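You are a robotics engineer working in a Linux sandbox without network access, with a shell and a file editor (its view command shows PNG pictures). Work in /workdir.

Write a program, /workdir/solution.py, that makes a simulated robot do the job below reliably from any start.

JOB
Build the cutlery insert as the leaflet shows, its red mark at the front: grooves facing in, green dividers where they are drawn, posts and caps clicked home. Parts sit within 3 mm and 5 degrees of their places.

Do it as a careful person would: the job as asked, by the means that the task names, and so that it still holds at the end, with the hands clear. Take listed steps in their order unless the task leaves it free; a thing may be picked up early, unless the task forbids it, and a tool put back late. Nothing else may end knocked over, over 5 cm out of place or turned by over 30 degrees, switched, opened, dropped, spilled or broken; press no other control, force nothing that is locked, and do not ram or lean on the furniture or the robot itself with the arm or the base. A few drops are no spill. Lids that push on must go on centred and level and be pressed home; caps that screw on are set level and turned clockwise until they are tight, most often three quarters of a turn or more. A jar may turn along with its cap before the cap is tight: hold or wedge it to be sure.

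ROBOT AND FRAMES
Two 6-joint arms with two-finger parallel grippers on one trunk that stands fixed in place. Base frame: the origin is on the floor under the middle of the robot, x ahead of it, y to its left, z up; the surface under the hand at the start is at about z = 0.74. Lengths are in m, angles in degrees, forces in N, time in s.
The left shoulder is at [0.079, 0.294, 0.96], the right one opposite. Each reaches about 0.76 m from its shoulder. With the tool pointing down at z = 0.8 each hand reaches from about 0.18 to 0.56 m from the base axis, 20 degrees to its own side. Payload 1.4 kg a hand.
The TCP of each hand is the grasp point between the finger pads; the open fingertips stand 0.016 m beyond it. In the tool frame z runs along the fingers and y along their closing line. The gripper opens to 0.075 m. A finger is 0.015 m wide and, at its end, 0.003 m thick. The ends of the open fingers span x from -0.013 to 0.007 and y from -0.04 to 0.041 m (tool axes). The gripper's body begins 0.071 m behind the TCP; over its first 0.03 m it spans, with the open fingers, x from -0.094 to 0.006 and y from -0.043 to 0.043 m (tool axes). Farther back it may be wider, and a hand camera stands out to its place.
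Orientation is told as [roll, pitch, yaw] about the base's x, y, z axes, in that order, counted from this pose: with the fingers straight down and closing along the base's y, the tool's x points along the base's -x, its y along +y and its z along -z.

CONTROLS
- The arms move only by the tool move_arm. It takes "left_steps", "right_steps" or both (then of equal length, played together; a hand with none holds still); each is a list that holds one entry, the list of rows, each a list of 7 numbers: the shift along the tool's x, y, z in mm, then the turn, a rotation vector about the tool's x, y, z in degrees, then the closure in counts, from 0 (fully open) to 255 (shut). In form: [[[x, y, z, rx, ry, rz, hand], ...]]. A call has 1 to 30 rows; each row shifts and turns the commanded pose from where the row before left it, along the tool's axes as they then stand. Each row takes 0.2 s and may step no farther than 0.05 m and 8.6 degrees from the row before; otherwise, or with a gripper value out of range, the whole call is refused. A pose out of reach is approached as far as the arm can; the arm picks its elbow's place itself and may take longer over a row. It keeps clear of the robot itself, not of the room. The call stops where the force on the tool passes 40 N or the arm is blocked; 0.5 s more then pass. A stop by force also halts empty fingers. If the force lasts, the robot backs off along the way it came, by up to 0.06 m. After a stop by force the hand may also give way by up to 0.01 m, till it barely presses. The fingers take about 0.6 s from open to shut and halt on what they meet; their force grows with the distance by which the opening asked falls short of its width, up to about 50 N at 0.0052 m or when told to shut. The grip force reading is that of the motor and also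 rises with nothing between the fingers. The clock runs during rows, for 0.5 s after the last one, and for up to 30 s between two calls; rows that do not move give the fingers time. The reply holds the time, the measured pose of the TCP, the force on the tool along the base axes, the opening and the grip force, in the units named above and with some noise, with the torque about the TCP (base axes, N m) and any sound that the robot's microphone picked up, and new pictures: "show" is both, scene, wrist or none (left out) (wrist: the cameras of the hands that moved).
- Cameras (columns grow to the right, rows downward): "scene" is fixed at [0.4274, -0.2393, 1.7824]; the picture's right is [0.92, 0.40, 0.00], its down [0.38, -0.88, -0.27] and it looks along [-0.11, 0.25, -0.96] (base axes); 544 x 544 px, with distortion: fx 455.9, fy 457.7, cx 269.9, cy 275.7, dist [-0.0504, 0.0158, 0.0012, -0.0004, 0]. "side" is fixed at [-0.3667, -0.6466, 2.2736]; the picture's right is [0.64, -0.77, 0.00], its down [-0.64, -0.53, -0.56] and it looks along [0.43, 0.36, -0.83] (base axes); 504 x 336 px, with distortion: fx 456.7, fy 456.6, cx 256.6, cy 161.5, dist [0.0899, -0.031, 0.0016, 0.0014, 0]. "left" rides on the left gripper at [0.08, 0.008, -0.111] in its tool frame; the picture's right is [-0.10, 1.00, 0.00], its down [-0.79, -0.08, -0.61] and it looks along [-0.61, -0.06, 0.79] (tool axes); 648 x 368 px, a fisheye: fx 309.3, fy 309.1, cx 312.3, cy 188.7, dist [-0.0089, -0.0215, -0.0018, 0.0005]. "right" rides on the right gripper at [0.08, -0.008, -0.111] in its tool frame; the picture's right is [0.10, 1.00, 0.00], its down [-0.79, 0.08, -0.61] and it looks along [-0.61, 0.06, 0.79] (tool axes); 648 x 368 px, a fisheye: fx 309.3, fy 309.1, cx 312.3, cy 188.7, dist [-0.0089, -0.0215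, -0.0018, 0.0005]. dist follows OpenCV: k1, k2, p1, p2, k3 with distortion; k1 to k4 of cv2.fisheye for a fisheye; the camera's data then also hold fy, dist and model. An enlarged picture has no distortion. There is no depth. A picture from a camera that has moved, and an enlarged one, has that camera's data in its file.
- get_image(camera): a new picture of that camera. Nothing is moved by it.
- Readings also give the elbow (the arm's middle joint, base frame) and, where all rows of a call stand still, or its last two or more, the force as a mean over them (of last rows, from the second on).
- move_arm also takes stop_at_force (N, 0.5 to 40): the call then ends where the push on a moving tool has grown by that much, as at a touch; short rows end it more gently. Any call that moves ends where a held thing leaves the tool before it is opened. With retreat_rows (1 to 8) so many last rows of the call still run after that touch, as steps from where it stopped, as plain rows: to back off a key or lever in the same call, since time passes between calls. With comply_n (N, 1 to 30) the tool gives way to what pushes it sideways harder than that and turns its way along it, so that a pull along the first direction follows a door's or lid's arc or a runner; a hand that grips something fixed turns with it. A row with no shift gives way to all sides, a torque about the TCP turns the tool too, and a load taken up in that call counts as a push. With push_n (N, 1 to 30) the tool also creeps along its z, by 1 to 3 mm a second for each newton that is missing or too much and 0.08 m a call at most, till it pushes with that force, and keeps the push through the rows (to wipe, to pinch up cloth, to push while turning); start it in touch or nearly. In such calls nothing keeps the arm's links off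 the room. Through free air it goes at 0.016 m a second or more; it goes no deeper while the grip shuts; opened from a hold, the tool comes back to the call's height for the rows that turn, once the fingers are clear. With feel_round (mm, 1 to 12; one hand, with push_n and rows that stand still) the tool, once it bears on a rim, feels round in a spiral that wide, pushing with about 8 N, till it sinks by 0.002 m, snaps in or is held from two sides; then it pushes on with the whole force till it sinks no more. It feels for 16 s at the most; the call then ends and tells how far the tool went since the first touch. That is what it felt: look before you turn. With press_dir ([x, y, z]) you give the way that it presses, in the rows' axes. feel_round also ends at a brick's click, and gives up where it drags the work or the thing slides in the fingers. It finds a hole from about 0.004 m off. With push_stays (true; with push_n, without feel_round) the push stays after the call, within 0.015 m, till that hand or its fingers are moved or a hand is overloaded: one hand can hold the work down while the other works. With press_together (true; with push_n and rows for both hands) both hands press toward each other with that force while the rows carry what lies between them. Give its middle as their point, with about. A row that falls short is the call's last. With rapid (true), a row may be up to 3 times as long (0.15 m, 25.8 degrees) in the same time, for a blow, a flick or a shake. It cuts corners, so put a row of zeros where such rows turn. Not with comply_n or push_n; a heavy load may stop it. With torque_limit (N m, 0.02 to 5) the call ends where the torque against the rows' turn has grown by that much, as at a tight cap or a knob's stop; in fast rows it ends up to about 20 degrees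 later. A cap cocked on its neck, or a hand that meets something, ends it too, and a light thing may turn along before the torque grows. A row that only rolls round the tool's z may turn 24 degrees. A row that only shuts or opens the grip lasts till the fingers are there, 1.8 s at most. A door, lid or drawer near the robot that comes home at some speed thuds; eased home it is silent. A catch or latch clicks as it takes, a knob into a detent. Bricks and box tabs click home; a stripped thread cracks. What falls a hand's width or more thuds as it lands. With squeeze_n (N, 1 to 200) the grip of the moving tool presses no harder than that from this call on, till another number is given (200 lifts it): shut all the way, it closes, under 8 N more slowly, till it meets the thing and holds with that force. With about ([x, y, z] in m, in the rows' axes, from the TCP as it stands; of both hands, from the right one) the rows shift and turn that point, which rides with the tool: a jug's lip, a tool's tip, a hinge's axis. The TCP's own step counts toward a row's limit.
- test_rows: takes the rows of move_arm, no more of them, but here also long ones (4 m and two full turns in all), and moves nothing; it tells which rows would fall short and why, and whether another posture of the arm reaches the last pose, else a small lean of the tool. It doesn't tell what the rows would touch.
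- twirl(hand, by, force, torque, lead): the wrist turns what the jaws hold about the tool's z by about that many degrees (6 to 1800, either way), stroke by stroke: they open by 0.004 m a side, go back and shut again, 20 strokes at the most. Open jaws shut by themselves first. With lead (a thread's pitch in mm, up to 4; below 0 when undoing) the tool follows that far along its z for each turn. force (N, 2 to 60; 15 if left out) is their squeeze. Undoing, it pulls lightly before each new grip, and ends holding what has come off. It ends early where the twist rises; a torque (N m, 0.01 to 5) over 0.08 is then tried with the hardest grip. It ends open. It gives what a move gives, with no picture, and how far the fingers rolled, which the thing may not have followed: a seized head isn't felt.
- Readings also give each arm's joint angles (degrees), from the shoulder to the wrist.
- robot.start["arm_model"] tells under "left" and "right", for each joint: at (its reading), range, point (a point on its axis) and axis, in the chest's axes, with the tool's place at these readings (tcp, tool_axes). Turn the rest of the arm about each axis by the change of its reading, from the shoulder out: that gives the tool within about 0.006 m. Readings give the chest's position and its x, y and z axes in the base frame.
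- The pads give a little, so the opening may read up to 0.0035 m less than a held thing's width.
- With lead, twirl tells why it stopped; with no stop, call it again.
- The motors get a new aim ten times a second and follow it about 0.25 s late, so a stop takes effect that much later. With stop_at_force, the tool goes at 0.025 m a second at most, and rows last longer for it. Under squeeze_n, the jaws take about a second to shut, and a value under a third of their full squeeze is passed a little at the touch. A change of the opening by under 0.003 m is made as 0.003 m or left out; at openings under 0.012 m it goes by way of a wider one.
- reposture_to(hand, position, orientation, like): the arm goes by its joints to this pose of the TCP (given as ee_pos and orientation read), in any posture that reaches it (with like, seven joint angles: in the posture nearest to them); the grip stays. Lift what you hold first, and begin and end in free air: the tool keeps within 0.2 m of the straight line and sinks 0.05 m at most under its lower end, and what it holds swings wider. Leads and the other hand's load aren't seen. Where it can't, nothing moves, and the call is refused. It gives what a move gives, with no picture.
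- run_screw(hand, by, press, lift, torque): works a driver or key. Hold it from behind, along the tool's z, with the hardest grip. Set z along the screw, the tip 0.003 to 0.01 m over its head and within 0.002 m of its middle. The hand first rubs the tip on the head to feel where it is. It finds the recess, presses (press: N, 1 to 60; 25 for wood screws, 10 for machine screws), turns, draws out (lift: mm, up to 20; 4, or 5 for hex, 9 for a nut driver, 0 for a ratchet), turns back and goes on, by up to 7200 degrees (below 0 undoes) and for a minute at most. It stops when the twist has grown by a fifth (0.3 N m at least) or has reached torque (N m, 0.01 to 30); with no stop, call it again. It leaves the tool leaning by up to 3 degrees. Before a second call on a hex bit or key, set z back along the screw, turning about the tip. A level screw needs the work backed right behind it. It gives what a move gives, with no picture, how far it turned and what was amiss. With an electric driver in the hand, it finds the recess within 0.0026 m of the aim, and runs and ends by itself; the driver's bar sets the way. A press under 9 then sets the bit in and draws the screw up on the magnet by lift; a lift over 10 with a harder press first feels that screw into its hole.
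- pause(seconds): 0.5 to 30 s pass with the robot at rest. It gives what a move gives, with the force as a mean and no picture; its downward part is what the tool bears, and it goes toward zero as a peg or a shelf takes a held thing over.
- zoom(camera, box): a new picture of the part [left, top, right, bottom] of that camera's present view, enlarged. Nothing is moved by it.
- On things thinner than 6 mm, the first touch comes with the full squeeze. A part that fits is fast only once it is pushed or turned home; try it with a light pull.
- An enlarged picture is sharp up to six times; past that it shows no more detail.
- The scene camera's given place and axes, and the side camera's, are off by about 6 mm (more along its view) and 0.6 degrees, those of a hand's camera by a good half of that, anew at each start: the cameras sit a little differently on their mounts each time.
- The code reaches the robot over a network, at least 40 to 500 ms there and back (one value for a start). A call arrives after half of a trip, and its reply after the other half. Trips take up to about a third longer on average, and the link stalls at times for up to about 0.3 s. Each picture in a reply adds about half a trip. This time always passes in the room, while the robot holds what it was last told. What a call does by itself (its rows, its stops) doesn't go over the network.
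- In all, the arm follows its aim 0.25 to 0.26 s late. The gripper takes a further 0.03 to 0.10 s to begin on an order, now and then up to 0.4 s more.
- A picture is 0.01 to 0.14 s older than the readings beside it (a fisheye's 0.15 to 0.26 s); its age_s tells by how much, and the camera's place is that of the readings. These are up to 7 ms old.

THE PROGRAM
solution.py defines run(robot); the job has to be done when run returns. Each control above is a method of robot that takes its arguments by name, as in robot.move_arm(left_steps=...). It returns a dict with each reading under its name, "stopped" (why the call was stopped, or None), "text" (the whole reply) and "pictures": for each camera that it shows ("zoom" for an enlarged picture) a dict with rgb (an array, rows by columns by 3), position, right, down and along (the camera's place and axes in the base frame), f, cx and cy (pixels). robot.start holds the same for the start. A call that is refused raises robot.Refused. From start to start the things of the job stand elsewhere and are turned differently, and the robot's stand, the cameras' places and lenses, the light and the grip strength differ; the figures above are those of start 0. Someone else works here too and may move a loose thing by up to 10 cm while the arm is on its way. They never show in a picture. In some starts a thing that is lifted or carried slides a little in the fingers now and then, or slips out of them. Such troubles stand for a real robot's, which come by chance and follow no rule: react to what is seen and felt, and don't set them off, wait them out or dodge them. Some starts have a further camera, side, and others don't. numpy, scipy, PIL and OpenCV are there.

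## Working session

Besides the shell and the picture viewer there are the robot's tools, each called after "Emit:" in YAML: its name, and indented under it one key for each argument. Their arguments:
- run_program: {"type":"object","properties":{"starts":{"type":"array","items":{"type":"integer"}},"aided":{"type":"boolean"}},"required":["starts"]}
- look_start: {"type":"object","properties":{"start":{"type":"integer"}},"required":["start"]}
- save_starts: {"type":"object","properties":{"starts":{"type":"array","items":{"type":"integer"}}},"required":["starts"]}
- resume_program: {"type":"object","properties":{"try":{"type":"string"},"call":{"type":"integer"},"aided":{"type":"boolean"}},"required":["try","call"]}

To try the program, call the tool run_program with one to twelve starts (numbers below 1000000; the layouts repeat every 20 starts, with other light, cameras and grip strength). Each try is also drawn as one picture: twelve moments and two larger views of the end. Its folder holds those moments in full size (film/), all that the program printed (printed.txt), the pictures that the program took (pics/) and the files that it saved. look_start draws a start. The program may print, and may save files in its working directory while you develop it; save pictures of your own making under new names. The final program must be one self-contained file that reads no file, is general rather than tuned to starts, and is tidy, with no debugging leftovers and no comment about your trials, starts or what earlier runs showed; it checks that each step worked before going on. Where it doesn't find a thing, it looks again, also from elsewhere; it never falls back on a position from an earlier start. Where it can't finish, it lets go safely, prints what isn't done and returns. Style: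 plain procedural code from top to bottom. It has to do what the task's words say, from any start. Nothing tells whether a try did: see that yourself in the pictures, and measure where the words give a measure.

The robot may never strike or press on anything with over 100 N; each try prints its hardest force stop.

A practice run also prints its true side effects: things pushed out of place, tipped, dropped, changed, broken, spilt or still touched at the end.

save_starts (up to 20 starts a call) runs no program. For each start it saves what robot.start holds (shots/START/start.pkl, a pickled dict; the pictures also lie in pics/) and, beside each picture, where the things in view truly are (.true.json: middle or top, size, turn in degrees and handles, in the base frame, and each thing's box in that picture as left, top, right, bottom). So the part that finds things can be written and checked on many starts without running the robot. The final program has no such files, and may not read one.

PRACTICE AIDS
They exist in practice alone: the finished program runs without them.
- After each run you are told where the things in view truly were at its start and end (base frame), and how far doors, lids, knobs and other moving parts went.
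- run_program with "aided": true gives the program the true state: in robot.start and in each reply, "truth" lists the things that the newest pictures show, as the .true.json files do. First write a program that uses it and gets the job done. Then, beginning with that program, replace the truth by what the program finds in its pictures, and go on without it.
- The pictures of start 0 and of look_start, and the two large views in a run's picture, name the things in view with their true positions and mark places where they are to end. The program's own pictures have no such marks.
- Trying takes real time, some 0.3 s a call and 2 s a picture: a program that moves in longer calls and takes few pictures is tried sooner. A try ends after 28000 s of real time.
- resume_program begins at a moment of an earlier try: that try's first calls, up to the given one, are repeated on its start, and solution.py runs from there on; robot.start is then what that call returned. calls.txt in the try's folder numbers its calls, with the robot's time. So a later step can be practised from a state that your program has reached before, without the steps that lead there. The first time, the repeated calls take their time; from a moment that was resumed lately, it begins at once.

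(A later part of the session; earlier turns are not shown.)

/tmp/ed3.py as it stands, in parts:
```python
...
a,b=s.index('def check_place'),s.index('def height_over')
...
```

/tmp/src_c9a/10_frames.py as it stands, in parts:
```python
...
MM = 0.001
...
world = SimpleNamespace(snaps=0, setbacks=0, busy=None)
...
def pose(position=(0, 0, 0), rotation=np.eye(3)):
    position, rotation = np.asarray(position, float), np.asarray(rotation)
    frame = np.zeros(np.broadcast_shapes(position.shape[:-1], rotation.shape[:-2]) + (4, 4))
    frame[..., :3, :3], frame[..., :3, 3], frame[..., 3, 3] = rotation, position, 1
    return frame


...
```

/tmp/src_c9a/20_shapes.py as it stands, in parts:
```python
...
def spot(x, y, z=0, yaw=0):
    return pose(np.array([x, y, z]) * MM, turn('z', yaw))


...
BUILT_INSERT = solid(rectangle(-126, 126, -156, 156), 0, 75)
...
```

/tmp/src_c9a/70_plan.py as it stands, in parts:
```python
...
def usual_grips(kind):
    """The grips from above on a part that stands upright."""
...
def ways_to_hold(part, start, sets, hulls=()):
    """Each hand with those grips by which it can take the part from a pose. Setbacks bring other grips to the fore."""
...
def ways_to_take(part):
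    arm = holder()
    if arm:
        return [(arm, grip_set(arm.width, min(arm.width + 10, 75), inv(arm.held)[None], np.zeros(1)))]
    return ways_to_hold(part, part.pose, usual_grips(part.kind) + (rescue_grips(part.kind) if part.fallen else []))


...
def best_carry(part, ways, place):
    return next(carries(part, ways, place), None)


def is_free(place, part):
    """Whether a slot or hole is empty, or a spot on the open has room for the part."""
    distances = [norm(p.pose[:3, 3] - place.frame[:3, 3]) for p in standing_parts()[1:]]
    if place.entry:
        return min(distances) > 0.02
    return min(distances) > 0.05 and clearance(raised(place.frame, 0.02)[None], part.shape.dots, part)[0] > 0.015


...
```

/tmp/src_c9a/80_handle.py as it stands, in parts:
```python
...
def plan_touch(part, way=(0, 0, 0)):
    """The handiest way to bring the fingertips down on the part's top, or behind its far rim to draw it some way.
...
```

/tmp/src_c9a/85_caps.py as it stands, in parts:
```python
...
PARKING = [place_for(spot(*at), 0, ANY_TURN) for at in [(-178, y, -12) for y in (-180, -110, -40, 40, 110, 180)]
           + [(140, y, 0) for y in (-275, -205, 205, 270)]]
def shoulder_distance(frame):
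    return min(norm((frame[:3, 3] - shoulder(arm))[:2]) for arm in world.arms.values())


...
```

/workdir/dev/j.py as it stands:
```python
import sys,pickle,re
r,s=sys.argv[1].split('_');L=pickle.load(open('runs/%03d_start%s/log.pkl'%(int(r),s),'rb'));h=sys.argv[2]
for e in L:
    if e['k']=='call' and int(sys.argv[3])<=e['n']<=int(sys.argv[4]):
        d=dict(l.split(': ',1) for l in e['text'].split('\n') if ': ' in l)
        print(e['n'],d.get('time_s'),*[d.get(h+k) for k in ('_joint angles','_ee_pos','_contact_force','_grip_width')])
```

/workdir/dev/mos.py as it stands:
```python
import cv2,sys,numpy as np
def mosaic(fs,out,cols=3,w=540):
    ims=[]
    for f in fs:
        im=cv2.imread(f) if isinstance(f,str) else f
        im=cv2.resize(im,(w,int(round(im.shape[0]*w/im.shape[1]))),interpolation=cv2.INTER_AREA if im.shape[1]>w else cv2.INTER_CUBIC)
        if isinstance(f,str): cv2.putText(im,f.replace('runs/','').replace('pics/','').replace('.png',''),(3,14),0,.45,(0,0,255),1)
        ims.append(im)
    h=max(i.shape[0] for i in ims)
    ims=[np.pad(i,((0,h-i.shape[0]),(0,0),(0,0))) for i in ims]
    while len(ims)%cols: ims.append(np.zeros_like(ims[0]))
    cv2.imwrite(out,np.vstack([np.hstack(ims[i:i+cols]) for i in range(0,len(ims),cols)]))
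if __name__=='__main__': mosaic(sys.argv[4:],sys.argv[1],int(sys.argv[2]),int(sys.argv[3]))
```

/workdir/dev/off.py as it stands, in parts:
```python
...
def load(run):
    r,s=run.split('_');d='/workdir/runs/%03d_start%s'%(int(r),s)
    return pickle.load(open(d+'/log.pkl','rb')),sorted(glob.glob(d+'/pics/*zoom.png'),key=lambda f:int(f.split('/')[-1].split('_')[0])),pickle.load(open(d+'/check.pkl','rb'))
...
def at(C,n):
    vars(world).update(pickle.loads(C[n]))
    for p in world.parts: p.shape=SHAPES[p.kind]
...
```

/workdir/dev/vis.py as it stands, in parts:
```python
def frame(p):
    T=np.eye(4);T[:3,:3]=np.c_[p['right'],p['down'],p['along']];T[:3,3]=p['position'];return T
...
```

View /workdir/v/a.png

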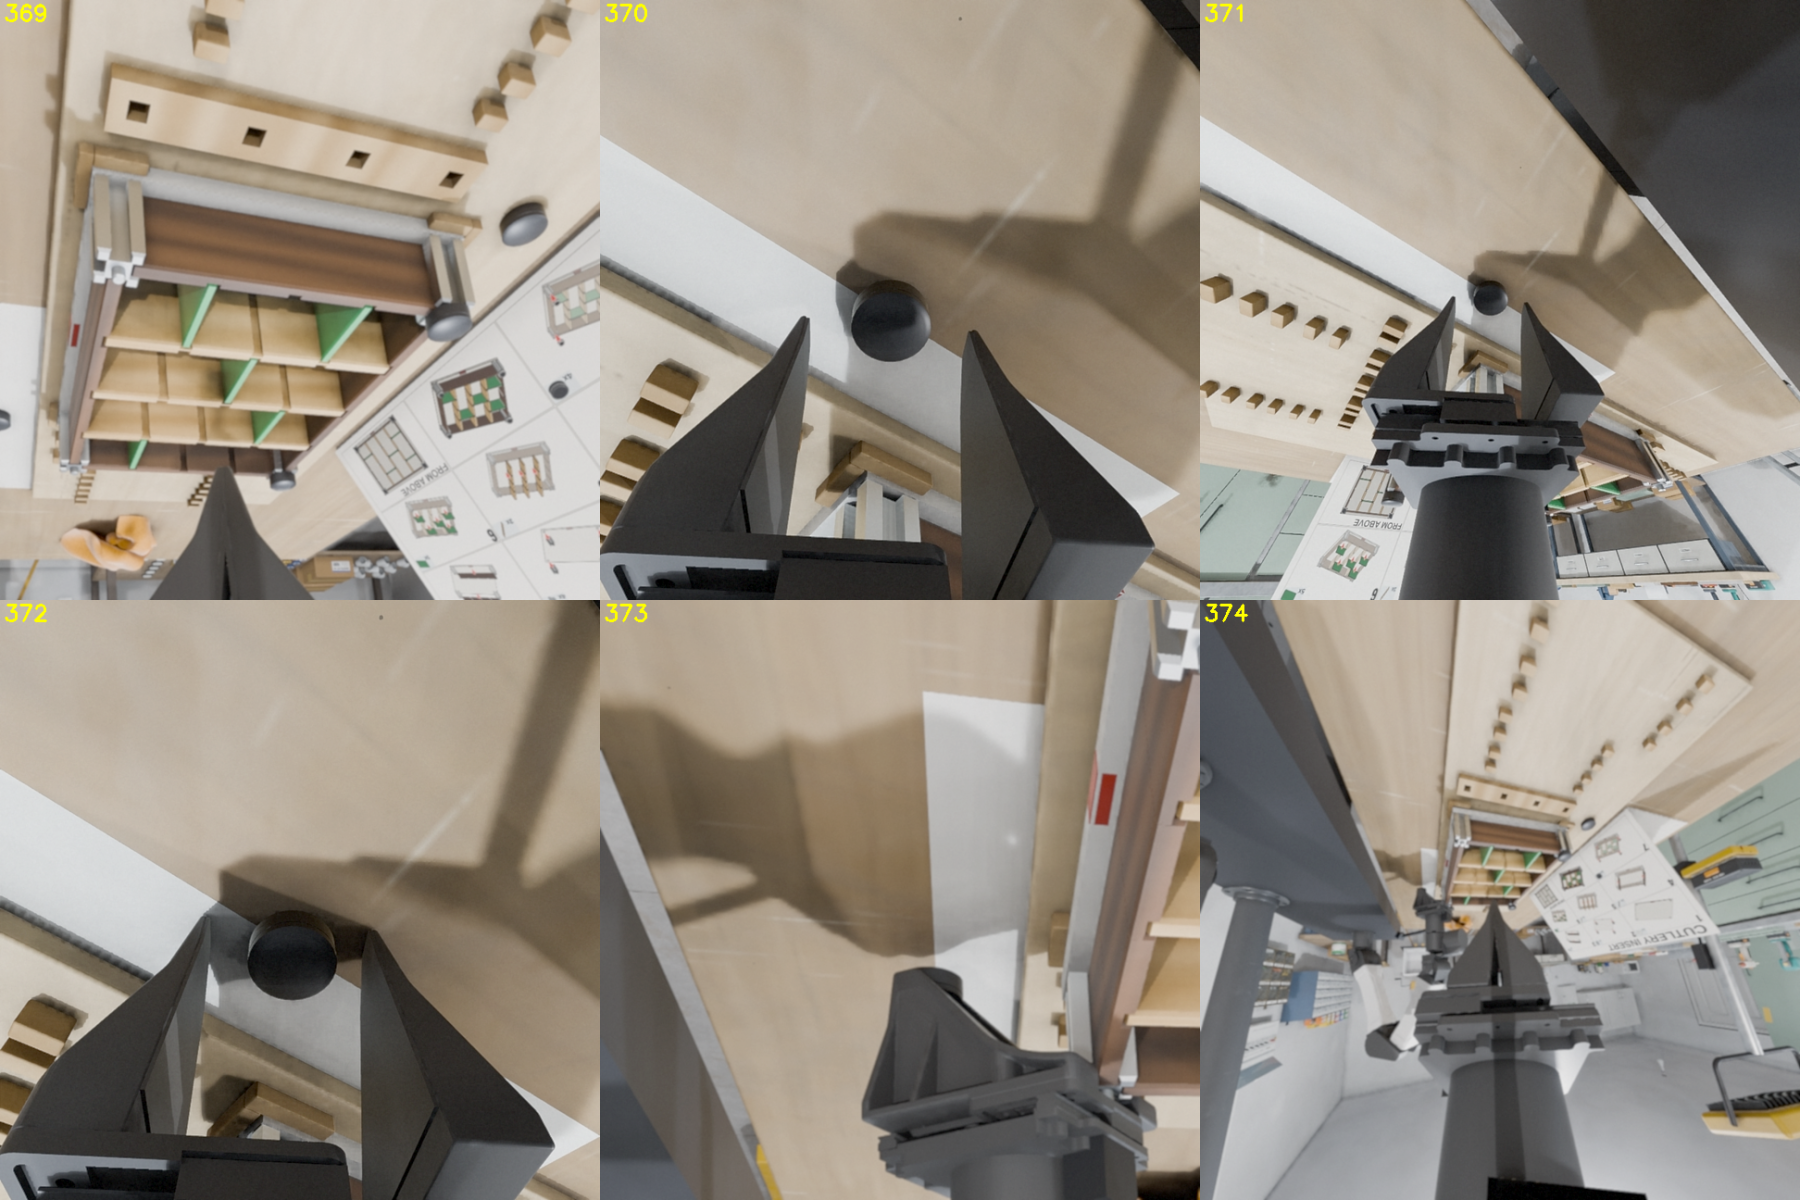

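```bash
cd /workdir && python3 dev/show.py 37_91 0 200 -k note | grep -v "marks\|fits\|tips" | cut -c1-150; cat dev/off.py dev/plan.py
```

```text
n8 ! found cap 1 0.9 [160. -87.   6.] [-0.  0.  1.]
n9 ! found cap 1 0.88 [170. -36.   6.] [ 0. -0.  1.]
n10 ! found cap 1 0.92 [160. 102.   6.] [-0. -0.  1.]
n11 ! found cap 1 0.89 [170.  34.   6.] [ 0. -0.  1.]
n13 leaflet 0.83 [ 1.08 -0.    1.1   0.   -0.01  1.14 -0.   -0.    1.11 -0.01 -0.01  1.1 ]
n25 checkpoint 25 calls+zooms
n25 carry cap left 7.9 lean 0 w 28.0 grip [-9.04  2.42 18.76] [-15. -45.   0.] to [-178.  110.]
n29 ! trouble the cap is not where it was
n38 ! found cap 3 0.78 [151. 139.   6.] [0.01 0.   1.  ]
n38 checkpoint 38 calls+zooms
n38 carry cap right 8.5 lean 0 w 28.0 grip [-9.04 -2.42 18.76] [ 15. -45.   0.] to [-178. -110.]
n51 gripped 26.7 [ 0.17 -0.59  1.36 -0.17 -0.48  0.29]
n65 seated [-0.24 -1.85 -1.07 -0.24  0.45 -0.09] [-1.0, -1.3, 2.8]
n69 put cap [-0.24  0.5   0.33  0.15 -0.2  -0.01]
n69 checkpoint 69 calls+zooms
n69 touch cap right [ 23.  77.  53.  -7.  77. -95.] [17.53 13.3  -3.67]
n82 close-up 41
n83 dragged [-23.67 -44.11   0.  ] [-25.53 -35.12   0.39] [1.8, 1.6, -1.7]
n84 close-up 42
n88 cap at [146.9  -67.99   0.16]
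n88 checkpoint 88 calls+zooms
n88 carry cap right 4.6 lean 0 w 28.0 grip [-9.04 -2.42 18.76] [ 15. -45.   0.] to [-178.  -40.]
n99 gripped 26.7 [-10.63   1.42  -1.65  -0.27  -1.55  -0.27]
n111 seated [-1.7  -1.71 -1.24 -0.41  0.69 -0.33] [-2.3, -1.2, 1.9]
n115 put cap [ 2.01  1.38  0.41  0.14 -0.07  0.01]
n115 checkpoint 115 calls+zooms
n115 touch cap left [ 23.  80.  49.  -4.  80. -96.] [ 17.5  -13.33  -3.67]
n126 close-up 63
n127 dragged [-23.72  45.97   0.  ] [-25.59  37.97  -0.42] [3.5, -1.9, 0.2]
n128 close-up 64
n132 cap at [144.85  71.48   0.08]
n132 checkpoint 132 calls+zooms
n132 carry cap left 6.4 lean 0 w 28.0 grip [-9.04  2.42 18.76] [-15. -45.   0.] to [-178.   40.]
n141 gripped 26.7 [-1.    0.62 -0.26 -0.69 -0.95 -0.11]
n154 seated [ 0.48  1.66 -1.5  -0.25  0.03  0.23] [-0.5, -2.7, 5.3]
n158 put cap [-0.36  0.17  0.41  0.06 -0.05 -0.01]
n158 checkpoint 158 calls+zooms
n158 carry post left 0.0 lean 0 w 26.0 grip [-3.01  0.   35.56] [  0. -10.   0.] to [-108.  138.]
n168 gripped 25.2 [ 0.62  0.12 -0.35  0.21 -0.05  0.09]
n182 hover [ 0.2  -0.2  -4.13  0.22  0.12  0.34] [23. 38. 92. 41. 96. 24.]
n183 landed 5.4 [ 0.86 -0.86  5.56 -0.21 -0.8   0.34] [-2.5, 0.4, 1.1]
n185 seen in 5.3 [-0.16 -0.39  5.44 -0.22 -0.65  0.2 ]
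n185 seated [-0.16 -0.39 -3.56 -0.22 -0.65  0.2 ] [-2.5, 0.4, 1.1]
n189 put post [ 0.32 -0.38  1.48  0.01  0.06 -0.1 ]
n189 checkpoint 189 calls+zooms
n189 carry post right 1.4 lean 0 w 26.0 grip [-0.   -5.39 33.31] [ 90. -40.   0.] to [ 108. -138.]
n198 gripped 25.2 [-1.31 -0.47 -0.01  0.26 -0.74 -0.09]
"""offline views from saved zooms"""
from plan import *
import json
np.set_printoptions(precision=2,suppress=True,linewidth=170)
def note(*a): print(*a)
def mmdeg(six): return np.r_[six[:3] / MM, six[3:] / DEG]
def load(run):
    r,s=run.split('_');d='/workdir/runs/%03d_start%s'%(int(r),s)
    return pickle.load(open(d+'/log.pkl','rb')),sorted(glob.glob(d+'/pics/*zoom.png'),key=lambda f:int(f.split('/')[-1].split('_')[0])),pickle.load(open(d+'/check.pkl','rb'))
def view_of(Z,n,frame):
    p=json.load(open(Z[n-1][:-3]+'json'));p['rgb']=cv2.imread(Z[n-1])[...,::-1];p['n']=n
    light = np.log(p['rgb'].astype(np.float32) + 14)
    red, green, blue = np.moveaxis(light, 2, 0)
    tone = np.dstack([light.mean(2), 1.2 * (red - blue), 1.5 * (green - (red + blue) / 2)])
    return SimpleNamespace(picture=p, frame=frame, tone=cv2.GaussianBlur(tone, (0, 0), 0.7), maps={},known=False,size=np.array(tone.shape[1::-1]), robot=robot_solids())
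def at(C,n):
    vars(world).update(pickle.loads(C[n]))
    for p in world.parts: p.shape=SHAPES[p.kind]
import plan;plan.note=note;plan.mmdeg=mmdeg
def overlay(views,parts,name='/workdir/v/a.png',k=2,box=None):
    ims=[]
    for v in views:
        im=(255*(cv2.resize(v.picture['rgb'][...,::-1].copy(),None,fx=k,fy=k,interpolation=cv2.INTER_CUBIC)/255.)**.6).astype(np.uint8)
        u=to_pixels(v.picture,apply(inv(v.frame),visible_edges(v,parts,np.eye(4))[0]))
        for p,q in (u+.5)*k-.5: cv2.line(im,tuple(int(a*16) for a in p*.75+q*.25),tuple(int(a*16) for a in p*.25+q*.75),(0,255,0),1,cv2.LINE_AA,4)
        ims.append(im if box is None else im[box[1]*k:box[3]*k,box[0]*k:box[2]*k])
    cv2.imwrite(name,np.hstack(ims))
import sys,glob,pickle,time
exec(''.join(open(f).read() for f in sorted(glob.glob('/workdir/src/*.py'))))
np.set_printoptions(precision=0,suppress=True)
def note(*a): pass
def setup(x0,y0):
    st=pickle.load(open('/workdir/shots/0/start.pkl','rb'))
    world.base=inv(pose((x0,y0,.752)));world.arms={h:new_arm(h,st) for h in SIDE}
    world.parts=[new_part('plate',np.eye(4))]+[new_part(k,p) for k in RACKS for p in RACKS[k]]
def tell(part,c):
    q=[joints_for(c.arm,f@c.grip)[2] for f in (part.pose,c.mouth)]
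    e=Rotation.from_matrix(c.grip[:3,:3]@DOWN).as_euler('ZYX',True)
    return f'{c.arm.hand[0]} c{c.cost:.1f} x{c.grip[0,3]/MM:.0f} t{-e[1]:.0f}'+(f' LEAN{c.lean}' if c.lean else '')+(' END' if c.width>50 else '')+f' q{q[0]:.0f}/{q[1]:.0f}'+('' if c.place.final else f' ->st{c.end[:2,3]/MM}{np.arctan2(c.end[1,0],c.end[0,0])/DEG:.0f}')
def fetch(kind,place,stations=()):
    out=[]
    try:
        ps=[p for p in world.parts if p.kind==kind and not p.done]
        for _ in range(3):
            r=best_route(ps,place,stations)
            if not r: raise Trouble()
            part,c=r;out.append(tell(part,c));part.pose=c.end;ps=[part]
            if c.place is place: part.done=True;break
    except Trouble as t: out.append('FAIL')
    print('  ',kind[:5],place.frame[:2,3]/MM,' | '.join(out))
def persist(f,*a): f(*a)
def fit_in(kind,place,stations=()):
    if kind=='cap': world.parts.append(new_part('cap',spot(-178,place.frame[1,3]/2/MM,-12) if x0>.45 else spot(140,place.frame[1,3]/MM*1.6)))
    fetch(kind,place,stations)
if __name__=='__main__':
  for x0,y0 in eval(sys.argv[1]):
    setup(x0,y0);print(x0,y0);t=time.time()
    build(((52, 103.5), (52, -34.5), (0, 34.5), (-52, 103.5), (-52, -103.5)))
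    print(round(time.time()-t,1),'s')
```

```bash
cd /workdir/dev && cat > t20.py <<'P'
from off import *
L,Z,C=load('37_91');at(C,158)
cap=[p for p in world.parts if p.kind=='cap' and p.pose[0,3]>0][0]
print(cap.pose[:3,3]/MM, cap.pose[2,:3], cap.fallen, shoulder_distance(cap.pose),[ (p.pose[:2,3]/MM).round() for p in world.parts if p.kind=='cap'])
for p in PARKING: print(p.frame[:2,3]/MM, round(shoulder_distance(p.frame),3), is_free(p,cap), len(ways_to_hold(cap,p.frame,usual_grips('cap'),[BUILT_INSERT])), best_carry(cap,ways_to_take(cap),p) is not None)
print([(a.hand,len(c.costs),c.costs.min()) for a,c in ways_to_take(cap)])
for y in range(60,161,20):
    g=spot(146,y);w=ways_to_hold(cap,g,usual_grips('cap'));print(y,[(a.hand,len(c.costs),c.costs.min().round(1)) for a,c in w], plan_touch(cap,(g[:3,3]-cap.pose[:3,3])*(1,1,0)) is not None)
P
python3 t20.py; cd ..; python3 dev/j.py 37_91 right 92 104; python3 dev/show.py 37_91 88 102 -k steer,fit | cut -c1-130
```

```text
[151.35 138.72   0.06] [0.01 0.   1.  ] True 0.6566354059193904 [array([-178., -109.]), array([-176.,  -39.]), array([-178.,   40.]), array([151., 139.])]
[-178. -180.] 0.322 True 1 False
[-178. -110.] 0.354 False 2 False
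[-178.  -40.] 0.396 False 2 False
[-178.   40.] 0.403 False 2 False
[-178.  110.] 0.362 True 2 False
[-178.  180.] 0.33 True 1 False
[ 140. -275.] 0.618 True 1 False
[ 140. -205.] 0.625 True 0 False
[140. 205.] 0.632 True 0 False
[140. 270.] 0.626 True 0 False
[]
60 [('left', 1, np.float64(8.1))] False
80 [('left', 2, np.float64(5.2))] False
100 [('left', 2, np.float64(3.7))] False
120 [('left', 1, np.float64(9.4))] False
140 [] True
160 [] False
93 176.5 [20.8, 73.0, 0.0, 45.6, 14.9, 92.5, 7.0] [0.6785, -0.0674, 0.7757] [0.3, -0.8, 1.2] 0.0504
95 177.8 [20.7, 73.0, 0.0, 45.6, 14.7, 92.5, 7.0] [0.6795, -0.068, 0.7758] [-5.4, -1.9, 0.2] 0.0504
96 178.8 [20.7, 73.1, 0.0, 45.6, 14.2, 92.4, 6.6] [0.6804, -0.0683, 0.7756] [0.1, -0.2, 1.6] 0.0504
97 179.8 [20.7, 73.1, 0.0, 46.0, 14.7, 92.4, 6.4] [0.6773, -0.0688, 0.7719] [0.1, -0.8, 0.1] 0.0504
98 180.8 [20.6, 73.0, 0.0, 45.9, 14.1, 92.5, 6.6] [0.6804, -0.0695, 0.7749] [-4.5, -1.6, 0.7] 0.0504
99 182.2 [20.6, 73.1, 0.0, 44.7, 14.2, 92.5, 6.6] [0.6854, -0.0676, 0.7827] [1.5, -0.3, 0.4] 0.0267
100 184.0 [20.6, 71.4, 0.0, 43.2, 18.1, 92.4, 6.4] [0.6835, -0.0679, 0.8021] [-1.3, -0.9, -1.4] 0.0267
103 190.6 [38.7, 23.4, 0.0, 139.1, -26.8, 84.1, -1.3] [0.3553, -0.0428, 0.7843] [0.5, 0.1, 1.5] 0.0267
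n88 [217] kit 0.61 [-0.53 -0.11 -0.99  0.08  0.13 -0.06] sd [0.79 0.66 0.5  0.22 0.18 0.28] [(45, 53)]
n88 [218] cap 0.74 [ 2.77  1.36  0.23  0.01 -0.01  0.  ] sd [0.08 0.11 0.07 0.1  0.1  0.1 ] [(43, 31), (44, 31)]
n89 [222] kit 0.69 [-0.1  -0.12  0.03 -0.   -0.01 -0.01] sd [0.39 0.38 0.26 0.04 0.04 0.05] [(46, 859)]
n92 [225] kit 0.73 [-0.33 -1.53  0.45 -0.2  -0.07 -0.08] sd [0.64 0.65 0.56 0.22 0.23 0.12] [(47, 99)]
n92 [226] cap 0.69 [ 0.45 -0.69 -0.08  0.25 -0.65  0.05] sd [0.57 0.23 0.22 0.47 0.42 1.5 ] [(47, 22)]
n94 [228] kit 0.67 [-0.46  0.34  0.08  0.19  0.04  0.07] sd [0.64 0.46 0.72 0.19 0.23 0.09] [(48, 81)]
n94 {'e': array([ 0.08, -0.37, -1.6 , -0.07, -0.  , -0.02]), 'lead': array([0.5 , 1.65, 1.22, 1.72, 0.86, 0.43])}
n95 {'e': array([-0.41, -0.94, -1.71, -0.13,  0.11, -0.05]), 'lead': array([0.5 , 1.72, 1.23, 1.69, 0.86, 0.43])}
n96 {'e': array([-1.29, -1.16, -1.5 , -0.01,  0.34, -0.28]), 'lead': array([0.5 , 1.75, 1.22, 1.54, 0.86, 0.4 ])}
n97 {'e': array([ 1.67,  0.2 ,  1.48,  0.26, -0.15, -0.38]), 'lead': array([0.5 , 1.75, 1.16, 1.46, 0.86, 0.38])}
n98 {'e': array([-0.8 , -1.09, -0.93,  0.01,  0.31, -0.27]), 'lead': array([0.5 , 1.75, 1.2 , 1.31, 0.91, 0.41])}
n101 [241] kit 0.76 [-0.06  0.19  0.33  0.05  0.    0.02] sd [0.45 0.45 0.35 0.04 0.04 0.06] [(49, 177)]
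n102 [242] kit 0.77 [ 0.24  1.24  0.77 -0.04 -0.   -0.09] sd [0.57 0.6  0.62 0.2  0.2  0.11] [(50, 71)]
n102 [243] cap 0.64 [-4.84  0.43 -0.69  0.32 -2.33 -0.4 ] sd [0.13 0.19 0.19 0.77 0.42 0.79] [(49, 17), (50, 25)]
```

```bash
cd /workdir && python3 dev/show.py 37_87 655 740 -k note | cut -c1-150; python3 dev/show.py 37_87 700 736 -k fit | grep -v kit | cut -c1-150;  python3 dev/show.py 37_87 736 1600 -k note | grep -v "fits\|hover\|landed\|checkp\|close-up" | cut -c1-130
```

```text
n664 hover [ 0.21 -0.35 -3.83 -0.47  0.36  0.01] [ 39.  49.  65.  42.  60. -43.]
n665 landed 5.0 [ 0.69  0.58  5.08  0.2  -1.12  0.04] [-4.8, -3.8, 0.3]
n667 seen in 4.1 [ 0.3   0.44  4.22  0.22 -1.04  0.05]
n668 seated [-1.02  0.56 -0.28  0.12 -0.28  0.16] [0.3, -1.0, 2.8]
n672 put green divider [ 0.08  0.23  0.37 -0.3  -0.07  0.03]
n672 checkpoint 672 calls+zooms
n672 carry green divider right 1.0 lean 0 w 6.0 grip [-6.23  0.   43.41] [  0. -35.   0.] to [-52.  103.5]
n679 gripped 4.9 [-0.35  0.17  0.17  0.08  0.05  0.04]
n695 hover [ 0.06 -0.46 -3.8  -0.5  -0.23 -0.07] [ 49.  52.  61.  40.  64. -33.]
n696 landed 2.6 [ 1.12  0.45  3.05  0.75 -0.98 -0.06] [-3.0, -2.5, 0.9]
n697 landed 2.7 [ 1.18  0.41  3.13  0.78 -0.94 -0.05] [-2.9, -3.4, 1.4]
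n698 landed 2.3 [ 0.87  0.36  2.78  0.9  -1.13 -0.05] [2.3, 1.7, 4.2]
n700 seen in 2.2 [ 0.92  0.65  2.78  1.07 -1.19 -0.08]
n708 hover [ 0.21 -0.02 -5.3   0.03  0.33  0.09] [ 48.  50.  63.  38.  64. -32.]
n709 landed 2.9 [ 0.74  0.73  3.05  0.33 -0.51  0.08] [-1.5, -1.2, 1.3]
n710 landed 3.1 [ 0.7   0.59  3.31  0.31 -0.51  0.07] [-1.5, -0.9, 1.6]
n711 landed 3.5 [ 0.88  0.47  3.6   0.27 -0.69  0.05] [-2.9, -3.4, 1.7]
n713 seen in 2.8 [ 0.7   0.64  2.93  0.21 -0.82  0.21]
n714 seated [  1.69  -0.83 -42.18  -1.76  -1.24   0.05] [-0.9, -6.5, 16.6]
n718 put green divider [-0.28  1.27 44.31  5.5   2.03 -0.75]
n718 touch green divider left [24. 31. 89. 56. 88.  1.] [0. 0. 0.]
n728 pressed 7 1 False [-2.1, 0.9, -1.2] [-0.1  0.7 -0.3  0.3  0.2  0. ]
n731 put green divider [-0.92 -1.25 28.13 -0.33 -3.74 -4.04]
n731 touch green divider left [24. 31. 94. 52. 88.  1.] [0. 0. 0.]
n735 ! trouble the green divider is not where it was
n700 [1201] green divider 0.70 [ 0.22  0.01  0.02 -0.14  0.1   0.01] sd [0.16 0.05 0.16 0.08 0.22 0.09] [(322, 46), (323, 71)]
n703 [1206] green divider 0.69 [ 0.08  0.01  0.18  0.06  0.38 -0.07] sd [0.21 0.07 0.17 0.09 0.25 0.11] [(324, 44), (325, 70)]
n706 [1210] green divider 0.70 [-0.02  0.05 -0.2   0.01 -0.18 -0.1 ] sd [0.15 0.05 0.15 0.08 0.2  0.09] [(326, 46), (327, 66)]
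n713 [1225] green divider 0.73 [ 0.1  -0.1  -0.28 -0.06 -0.08  0.21] sd [0.18 0.05 0.17 0.08 0.21 0.09] [(329, 44), (330, 74)]
n718 [1233] green divider 0.24 [ 0.14  0.04 -2.95 -0.22 -0.2  -0.13] sd [0.31 0.2  0.16 0.26 0.27 0.13] [(331, 52), (332, 70)]
n718 [1234] green divider 0.69 [ 0.51 -1.36  2.15  0.78 -3.75 -0.67] sd [0.25 0.09 0.07 0.11 0.18 0.06] [(331, 85), (332, 107)]
n723 [1242] green divider 0.77 [ 0.93  0.   -0.06 -0.01 -0.75  0.14] sd [0.17 0.15 0.26 0.16 0.25 0.17] [(334, 101)]
n731 [1253] green divider 0.24 [-0.28 -1.39  7.28  1.32 -1.08 -0.2 ] sd [0.32 0.26 0.33 0.28 0.32 0.19] [(336, 51), (337, 69)]
n731 [1254] green divider 0.38 [ 6.16  3.37 -5.09 -6.55 -1.63 -0.78] sd [0.22 0.16 0.4  0.17 0.42 0.21] [(336, 59), (337, 98)]
n731 [1255] green divider 0.51 [-1.25  0.92 28.13 -3.74  0.33 -4.04] sd [0.66 0.27 0.3  0.21 0.52 0.22] [(336, 63), (337, 82)]
n735 [1262] green divider 0.25 [ 0.35 -0.66 -0.04  0.79  0.42 -1.28] sd [0.34 0.18 0.27 0.25 0.51 0.37] [(339, 84)]
n735 [1263] green divider 0.26 [ 1.22 -0.68  0.02  1.63 -0.38 -1.68] sd [0.4  0.17 0.27 0.23 0.55 0.33] [(339, 83)]
n847 ! trouble a green divider is not to be found
n958 ! trouble a green divider is not to be found
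n976 ! found green divider 3 0.57 [ 71. -27.  19.] [ 0.07 -0.99  0.1 ]
n976 carry green divider right 3.3 lean 0 w 6.0 grip [-6.23  0.   43.41] [  0. -35.   0.] to [-52.  103.5]
n987 gripped 4.9 [-0.27 -0.2   0.22  0.17 -0.42 -0.23]
n1024 seen in 4.0 [-0.21  2.17  4.34  0.58 -1.67 -0.86]
n1025 seated [-0.68  1.74 -0.31 -0.08 -0.29  0.15] [1.3, 0.9, 5.0]
n1029 put green divider [ 0.1   0.54 -0.3  -0.56  0.22 -0.26]
n1029 touch green divider left [32. 48. 86.  7. 88.  1.] [ 16.   -10.25  -3.17]
n1042 dragged [-0.3 15.  -0. ] [ 2.83 11.37 -4.42] [3.2, -3.3, 0.1]
n1066 ! found green divider 3 0.68 [ 65. -26.  23.] [ 0.33 -0.94  0.11]
n1066 cap at [ 64.41 -50.39  20.19]
n1066 touch green divider left [33. 50. 79. 18. 88.  1.] [ 18.47 -11.95  -3.67]
n1072 ! trouble the green divider is not where it was
n1093 ! found green divider 3 0.61 [ 72. -26.  23.] [ 0.02 -1.    0.07]
n1093 ! trouble no hand can bring a green divider to its place
n1112 ! found green divider 3 0.63 [ 72. -26.  23.] [ 0.01 -1.    0.08]
n1112 ! trouble no hand can bring a green divider to its place
n1143 ! found green divider 3 0.56 [-72. -96.  23.] [-0.5  -0.86  0.11]
n1143 touch green divider left [46. 51. 77. 34. 92. 15.] [ 16.11 -10.07  -3.17]
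n1155 dragged [-29.95  -1.74   0.  ] [-13.95  -0.14  -2.51] [3.6, -2.2, 2.0]
n1273 ! trouble a green divider is not to be found
n1385 ! trouble a green divider is not to be found
n1391 ! found green divider 3 0.57 [  5. -27.  12.] [-0. -1.  0.]
n1391 ! trouble no hand can bring a green divider to its place
n1436 ! found green divider 3 0.67 [ 70. 116.  21.] [-0.12 -0.99  0.05]
n1436 ! trouble no hand can bring a green divider to its place
n1522 ! found green divider 3 0.57 [-120.  -80.   94.] [-0.67  0.18  0.72]
n1522 carry green divider left 2.0 lean 0 w 6.0 grip [ 4.   -0.   45.21] [180. -15.   0.] to [ -52.  -103.5]
n1528 ! trouble the green divider is not where it was
n1557 ! found green divider 3 0.57 [-120.  -77.   97.] [-0.74  0.18  0.65]
n1557 carry green divider left 4.1 lean 0 w 6.0 grip [-8.   -0.   45.21] [180. -15.   0.] to [ -52.  -103.5]
n1563 ! trouble the green divider is not where it was
```

```bash
cd /workdir && python3 dev/show.py 37_87 -z 329 330 331 332 334 336 337 339 340
```

```text
(no output)
```

View /workdir/v/a.png

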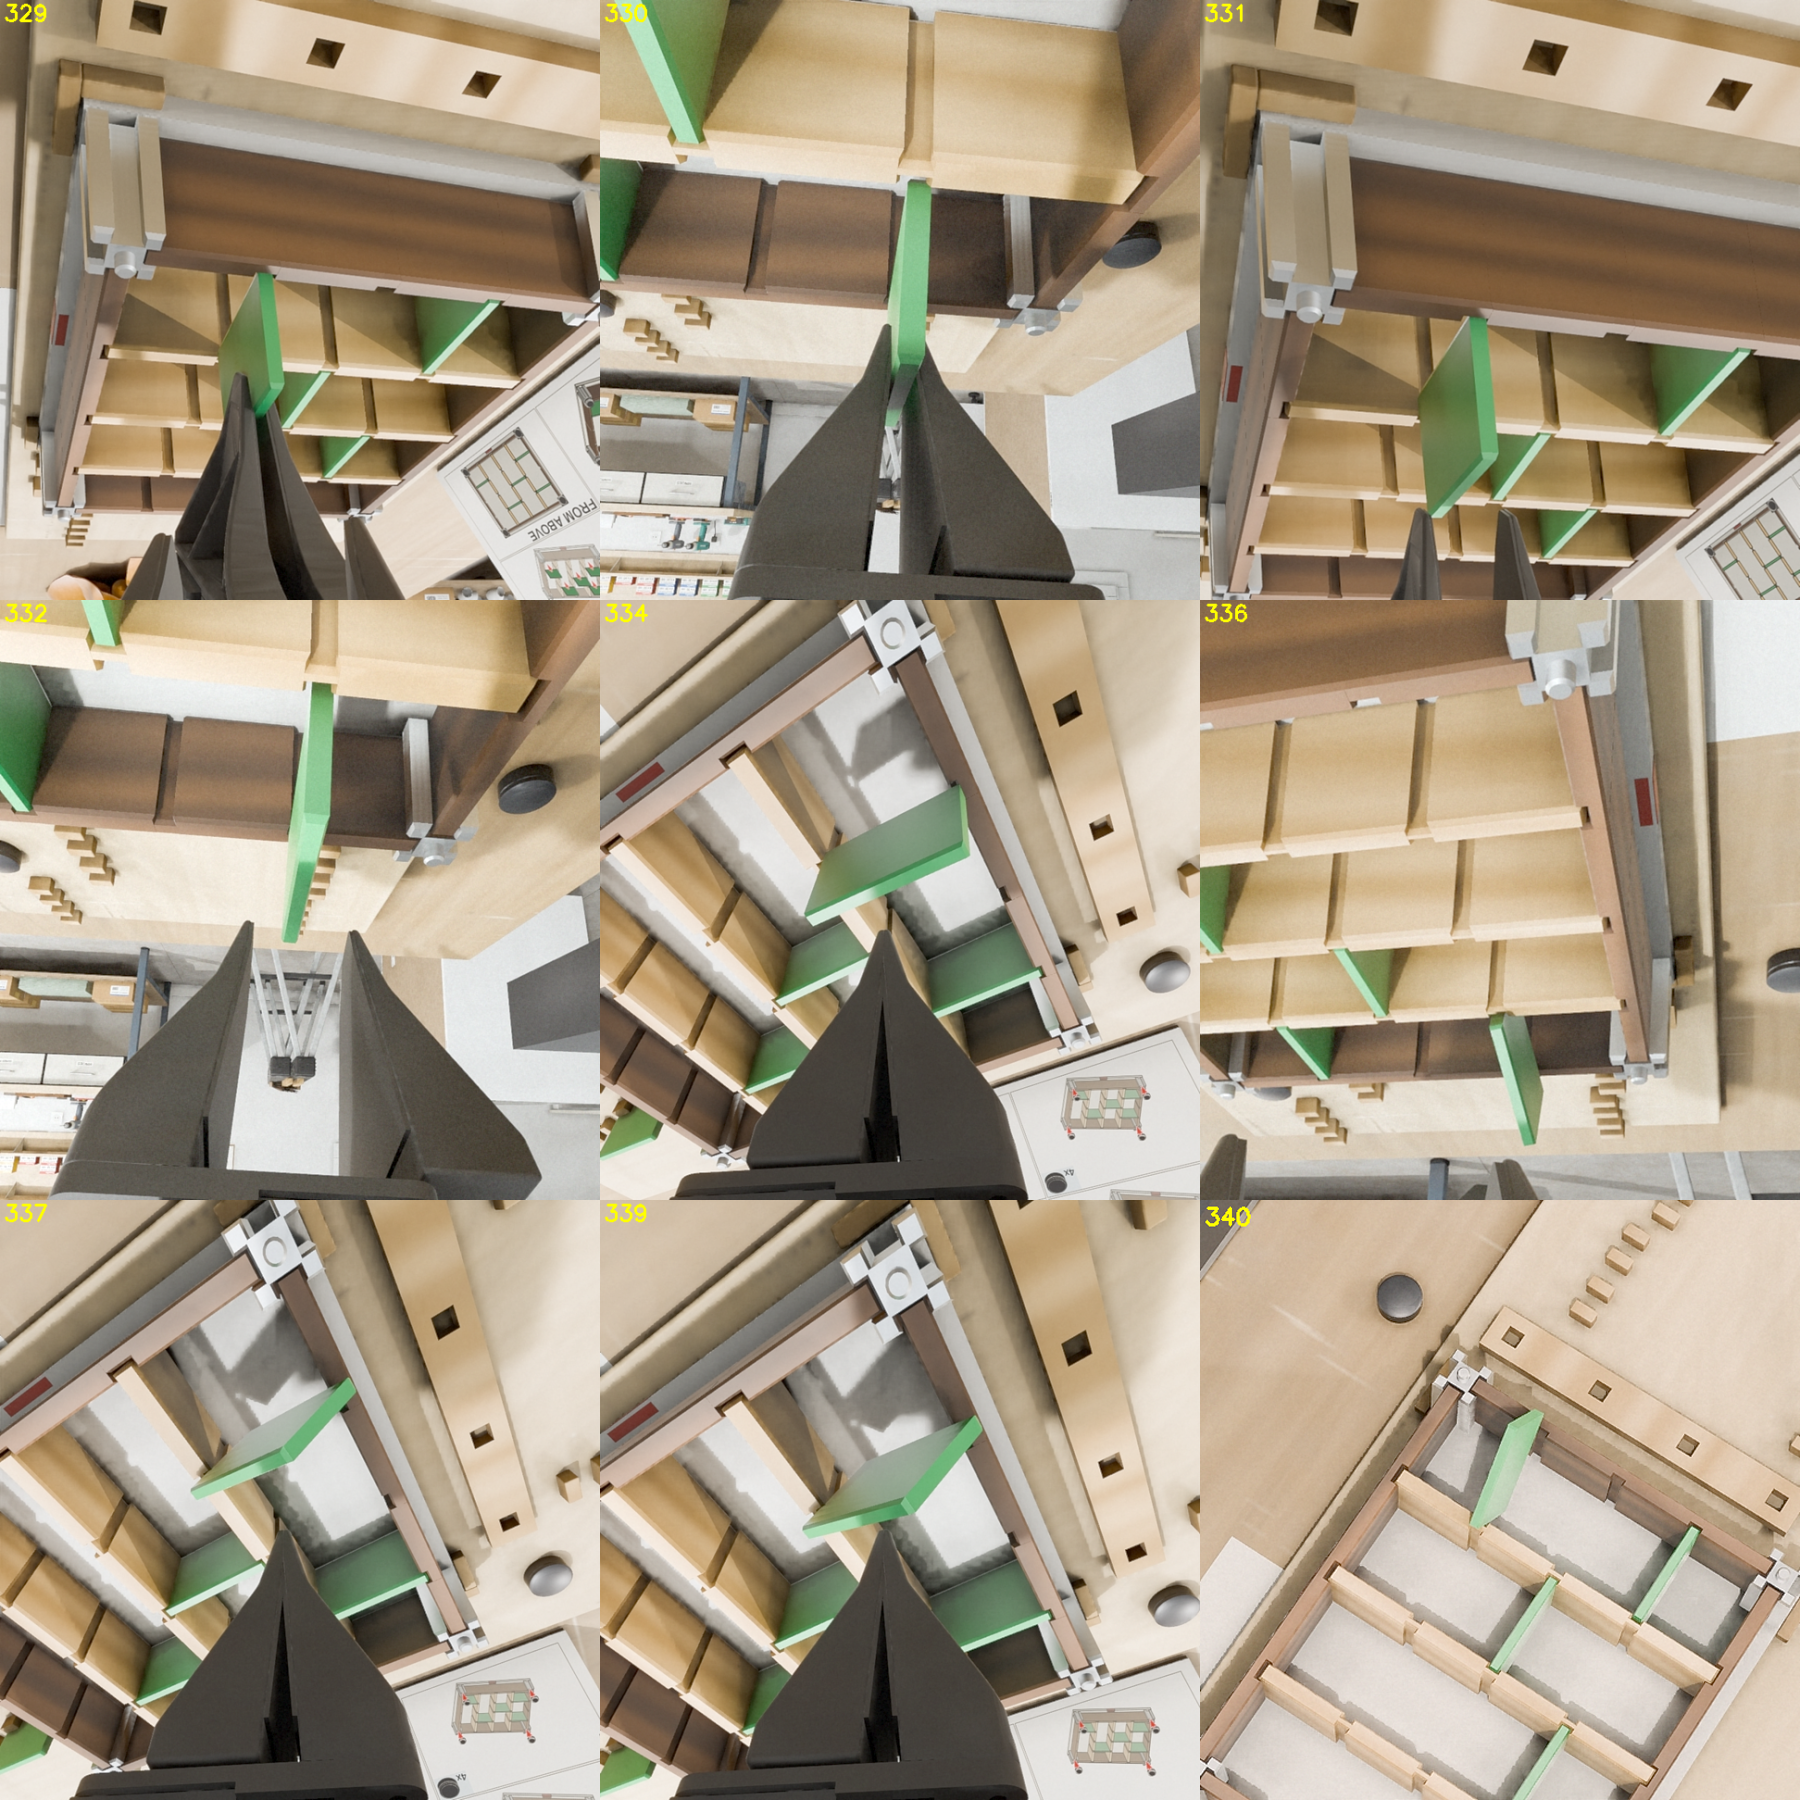

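```bash
cd /workdir && python3 dev/show.py 37_81 852 929 -k note,call | cut -c1-210; python3 dev/j.py 37_81 left 903 924
```

```text
n859 gripped 26.6 [-0.23  0.84  0.7  -0.22  0.07  0.28]
n871 hover [ 0.34 -0.27 -4.6  -0.07 -0.43 -0.52] [ 30.  19. 115.  41.  99.  45.]
n872 landed 2.1 [ 0.7  -0.26  2.46 -0.63 -1.57 -0.54] [-1.1, 0.9, 1.1]
n873 landed 5.0 [ 0.46 -0.18  5.47 -0.74 -1.79 -0.56] [-1.0, 0.8, 5.1]
n875 seen in 4.7 [ 0.24  0.06  5.16 -0.7  -1.92 -0.57]
n876 pressed 20 1 False [-2.3, 1.9, 1.7] [ 0.2  0.1 -0.2  0.1  0.1  0.3]
n877 pressed 26 2 False [-1.4, 1.2, 1.9] [ 0.3  0.2 -0.3  0.3  0.2  0.6]
n878 pressed 32 2 False [-1.2, 0.6, -0.5] [ 0.2  0.5 -0.4  0.3  0.1  0.7]
n878 seated [ 0.5   0.63 -0.14 -0.89 -2.21 -1.17] [-1.2, 0.6, -0.5]
n879 move_arm None ['heard: snap']
n882 put cap [ 0.16  0.17 -0.22  0.04  0.34  0.  ]
n882 touch cap left [ 31.  26. 105.  47.  91.   0.] [0. 0. 0.]
n892 pressed 24 1 False [-1.2, 2.3, 0.5] [ 0.2 -0.  -0.1  0.1  0.1  0.1]
n893 pressed 31 2 False [-2.1, 1.8, -0.3] [ 0.2  0.2 -0.3  0.4  0.1  0.1]
n894 pressed 37 2 False [2.3, 0.8, 0.5] [ 0.3  0.2 -0.4  0.3  0.2  0.2]
n897 put cap [ 0.3   0.01  0.04  0.28 -0.11 -0.  ]
n897 touch cap left [ 31.  26. 105.  48.  91.   0.] [0. 0. 0.]
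n905 pressed 32 2 False [-3.8, 3.1, 0.7] [ 0.2  0.1 -0.1  0.2  0.1  0.2]
n906 pressed 38 2 False [-1.3, 1.3, -0.1] [ 0.3  0.1 -0.2  0.3  0.1  0.2]
n907 move_arm stopped in row 6 (left hand): the force on the tool passed its limit at 41 N (the readings are from after the stop); the commanded pose is now the measured one ['stopped in row 6 (left hand): the 
n908 pressed 44 2 False [1.7, -1.6, 0.2] [ 0.2  0.  -0.1  1.7  0.1  0.2]
n911 put cap [ 0.26  0.05  0.07  0.21 -0.08 -0.  ]
n911 touch cap left [ 31.  26. 105.  48.  91.   0.] [0. 0. 0.]
n920 pressed 38 2 False [-0.4, -0.1, 1.3] [-0.1 -0.1  0.1 -0.  -0.2 -0. ]
n921 move_arm stopped in row 6 (left hand): the force on the tool passed its limit at 40 N (the readings are from after the stop); the commanded pose is now the measured one ['stopped in row 6 (left hand): the 
n922 pressed 44 2 False [-0.4, 0.1, -0.8] [-0.2 -0.1  0.2  1.4 -0.2 -0.1]
n923 move_arm stopped in row 5 (left hand): the force on the tool passed its limit at 45 N (the readings are from after the stop); the commanded pose is now the measured one ['stopped in row 5 (left hand): the 
n924 pressed 48 2 False [0.8, -0.7, 0.0] [-0.2 -0.1  0.4  2.9 -0.2 -0.1]
n927 put cap [ 0.29 -0.01  0.1   0.21 -0.17 -0.  ]
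904 1318.5 [31.2, 26.0, 0.0, 105.0, 47.5, 90.8, 0.3] [0.3366, 0.1346, 0.8407] [-0.5, -0.8, 4.1] 0.0
905 1321.0 [31.4, 26.0, 0.0, 104.9, 47.8, 90.9, 0.5] [0.336, 0.134, 0.8409] [-3.8, 3.1, 0.7] 0.0
906 1323.6 [31.5, 26.0, 0.0, 104.8, 47.8, 90.9, 0.5] [0.3359, 0.1335, 0.8411] [-1.3, 1.3, -0.1] 0.0
907 1325.4 [31.5, 26.1, 0.0, 104.9, 49.8, 90.9, 0.5] [0.3282, 0.1383, 0.8422] [-0.7, -0.5, 2.0] 0.0
908 1326.4 [31.4, 26.0, 0.0, 104.9, 49.2, 90.9, 0.5] [0.3309, 0.1374, 0.8423] [1.7, -1.6, 0.2] 0.0
909 1328.4 [31.2, 23.5, 0.0, 102.4, 54.4, 90.8, 0.4] [0.3295, 0.1393, 0.8671] [1.3, -0.3, -1.9] 0.0
913 1332.0 [31.2, 23.5, 0.0, 102.4, 54.4, 90.8, 0.4] [0.3297, 0.1392, 0.8674] [-0.4, -0.5, -0.7] 0.0
914 1333.4 [30.6, 23.7, 0.0, 103.5, 51.4, 90.5, -0.4] [0.3354, 0.1388, 0.8601] [0.0, -0.4, 1.1] 0.0
916 1335.4 [30.9, 25.5, 0.0, 104.7, 48.4, 90.6, -0.1] [0.3369, 0.1364, 0.8451] [-0.3, -0.2, 1.2] 0.0
918 1337.2 [30.7, 25.7, 0.0, 104.7, 48.1, 90.0, -0.1] [0.337, 0.1352, 0.8438] [-1.4, 0.1, 0.8] 0.0
919 1338.5 [30.9, 26.0, 0.0, 105.0, 47.5, 90.6, -0.1] [0.3374, 0.1358, 0.8407] [0.6, 0.1, 2.4] 0.0
920 1341.1 [30.8, 25.9, 0.0, 105.1, 47.5, 90.4, -0.1] [0.3374, 0.1362, 0.841] [-0.4, -0.1, 1.3] 0.0
921 1343.0 [30.8, 25.9, 0.0, 105.2, 49.3, 90.5, -0.1] [0.3303, 0.1404, 0.8417] [-0.7, -1.5, 2.1] 0.0
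922 1344.0 [30.7, 25.8, 0.0, 105.1, 48.9, 90.4, -0.2] [0.3323, 0.1399, 0.8418] [-0.4, 0.1, -0.8] 0.0
923 1345.7 [30.7, 26.0, 0.0, 105.3, 50.9, 90.4, -0.1] [0.3239, 0.1445, 0.8422] [0.1, 0.6, 1.6] 0.0
924 1346.7 [30.7, 25.9, 0.0, 105.4, 50.4, 90.4, -0.2] [0.3252, 0.1435, 0.8419] [0.8, -0.7, 0.0] 0.0
```

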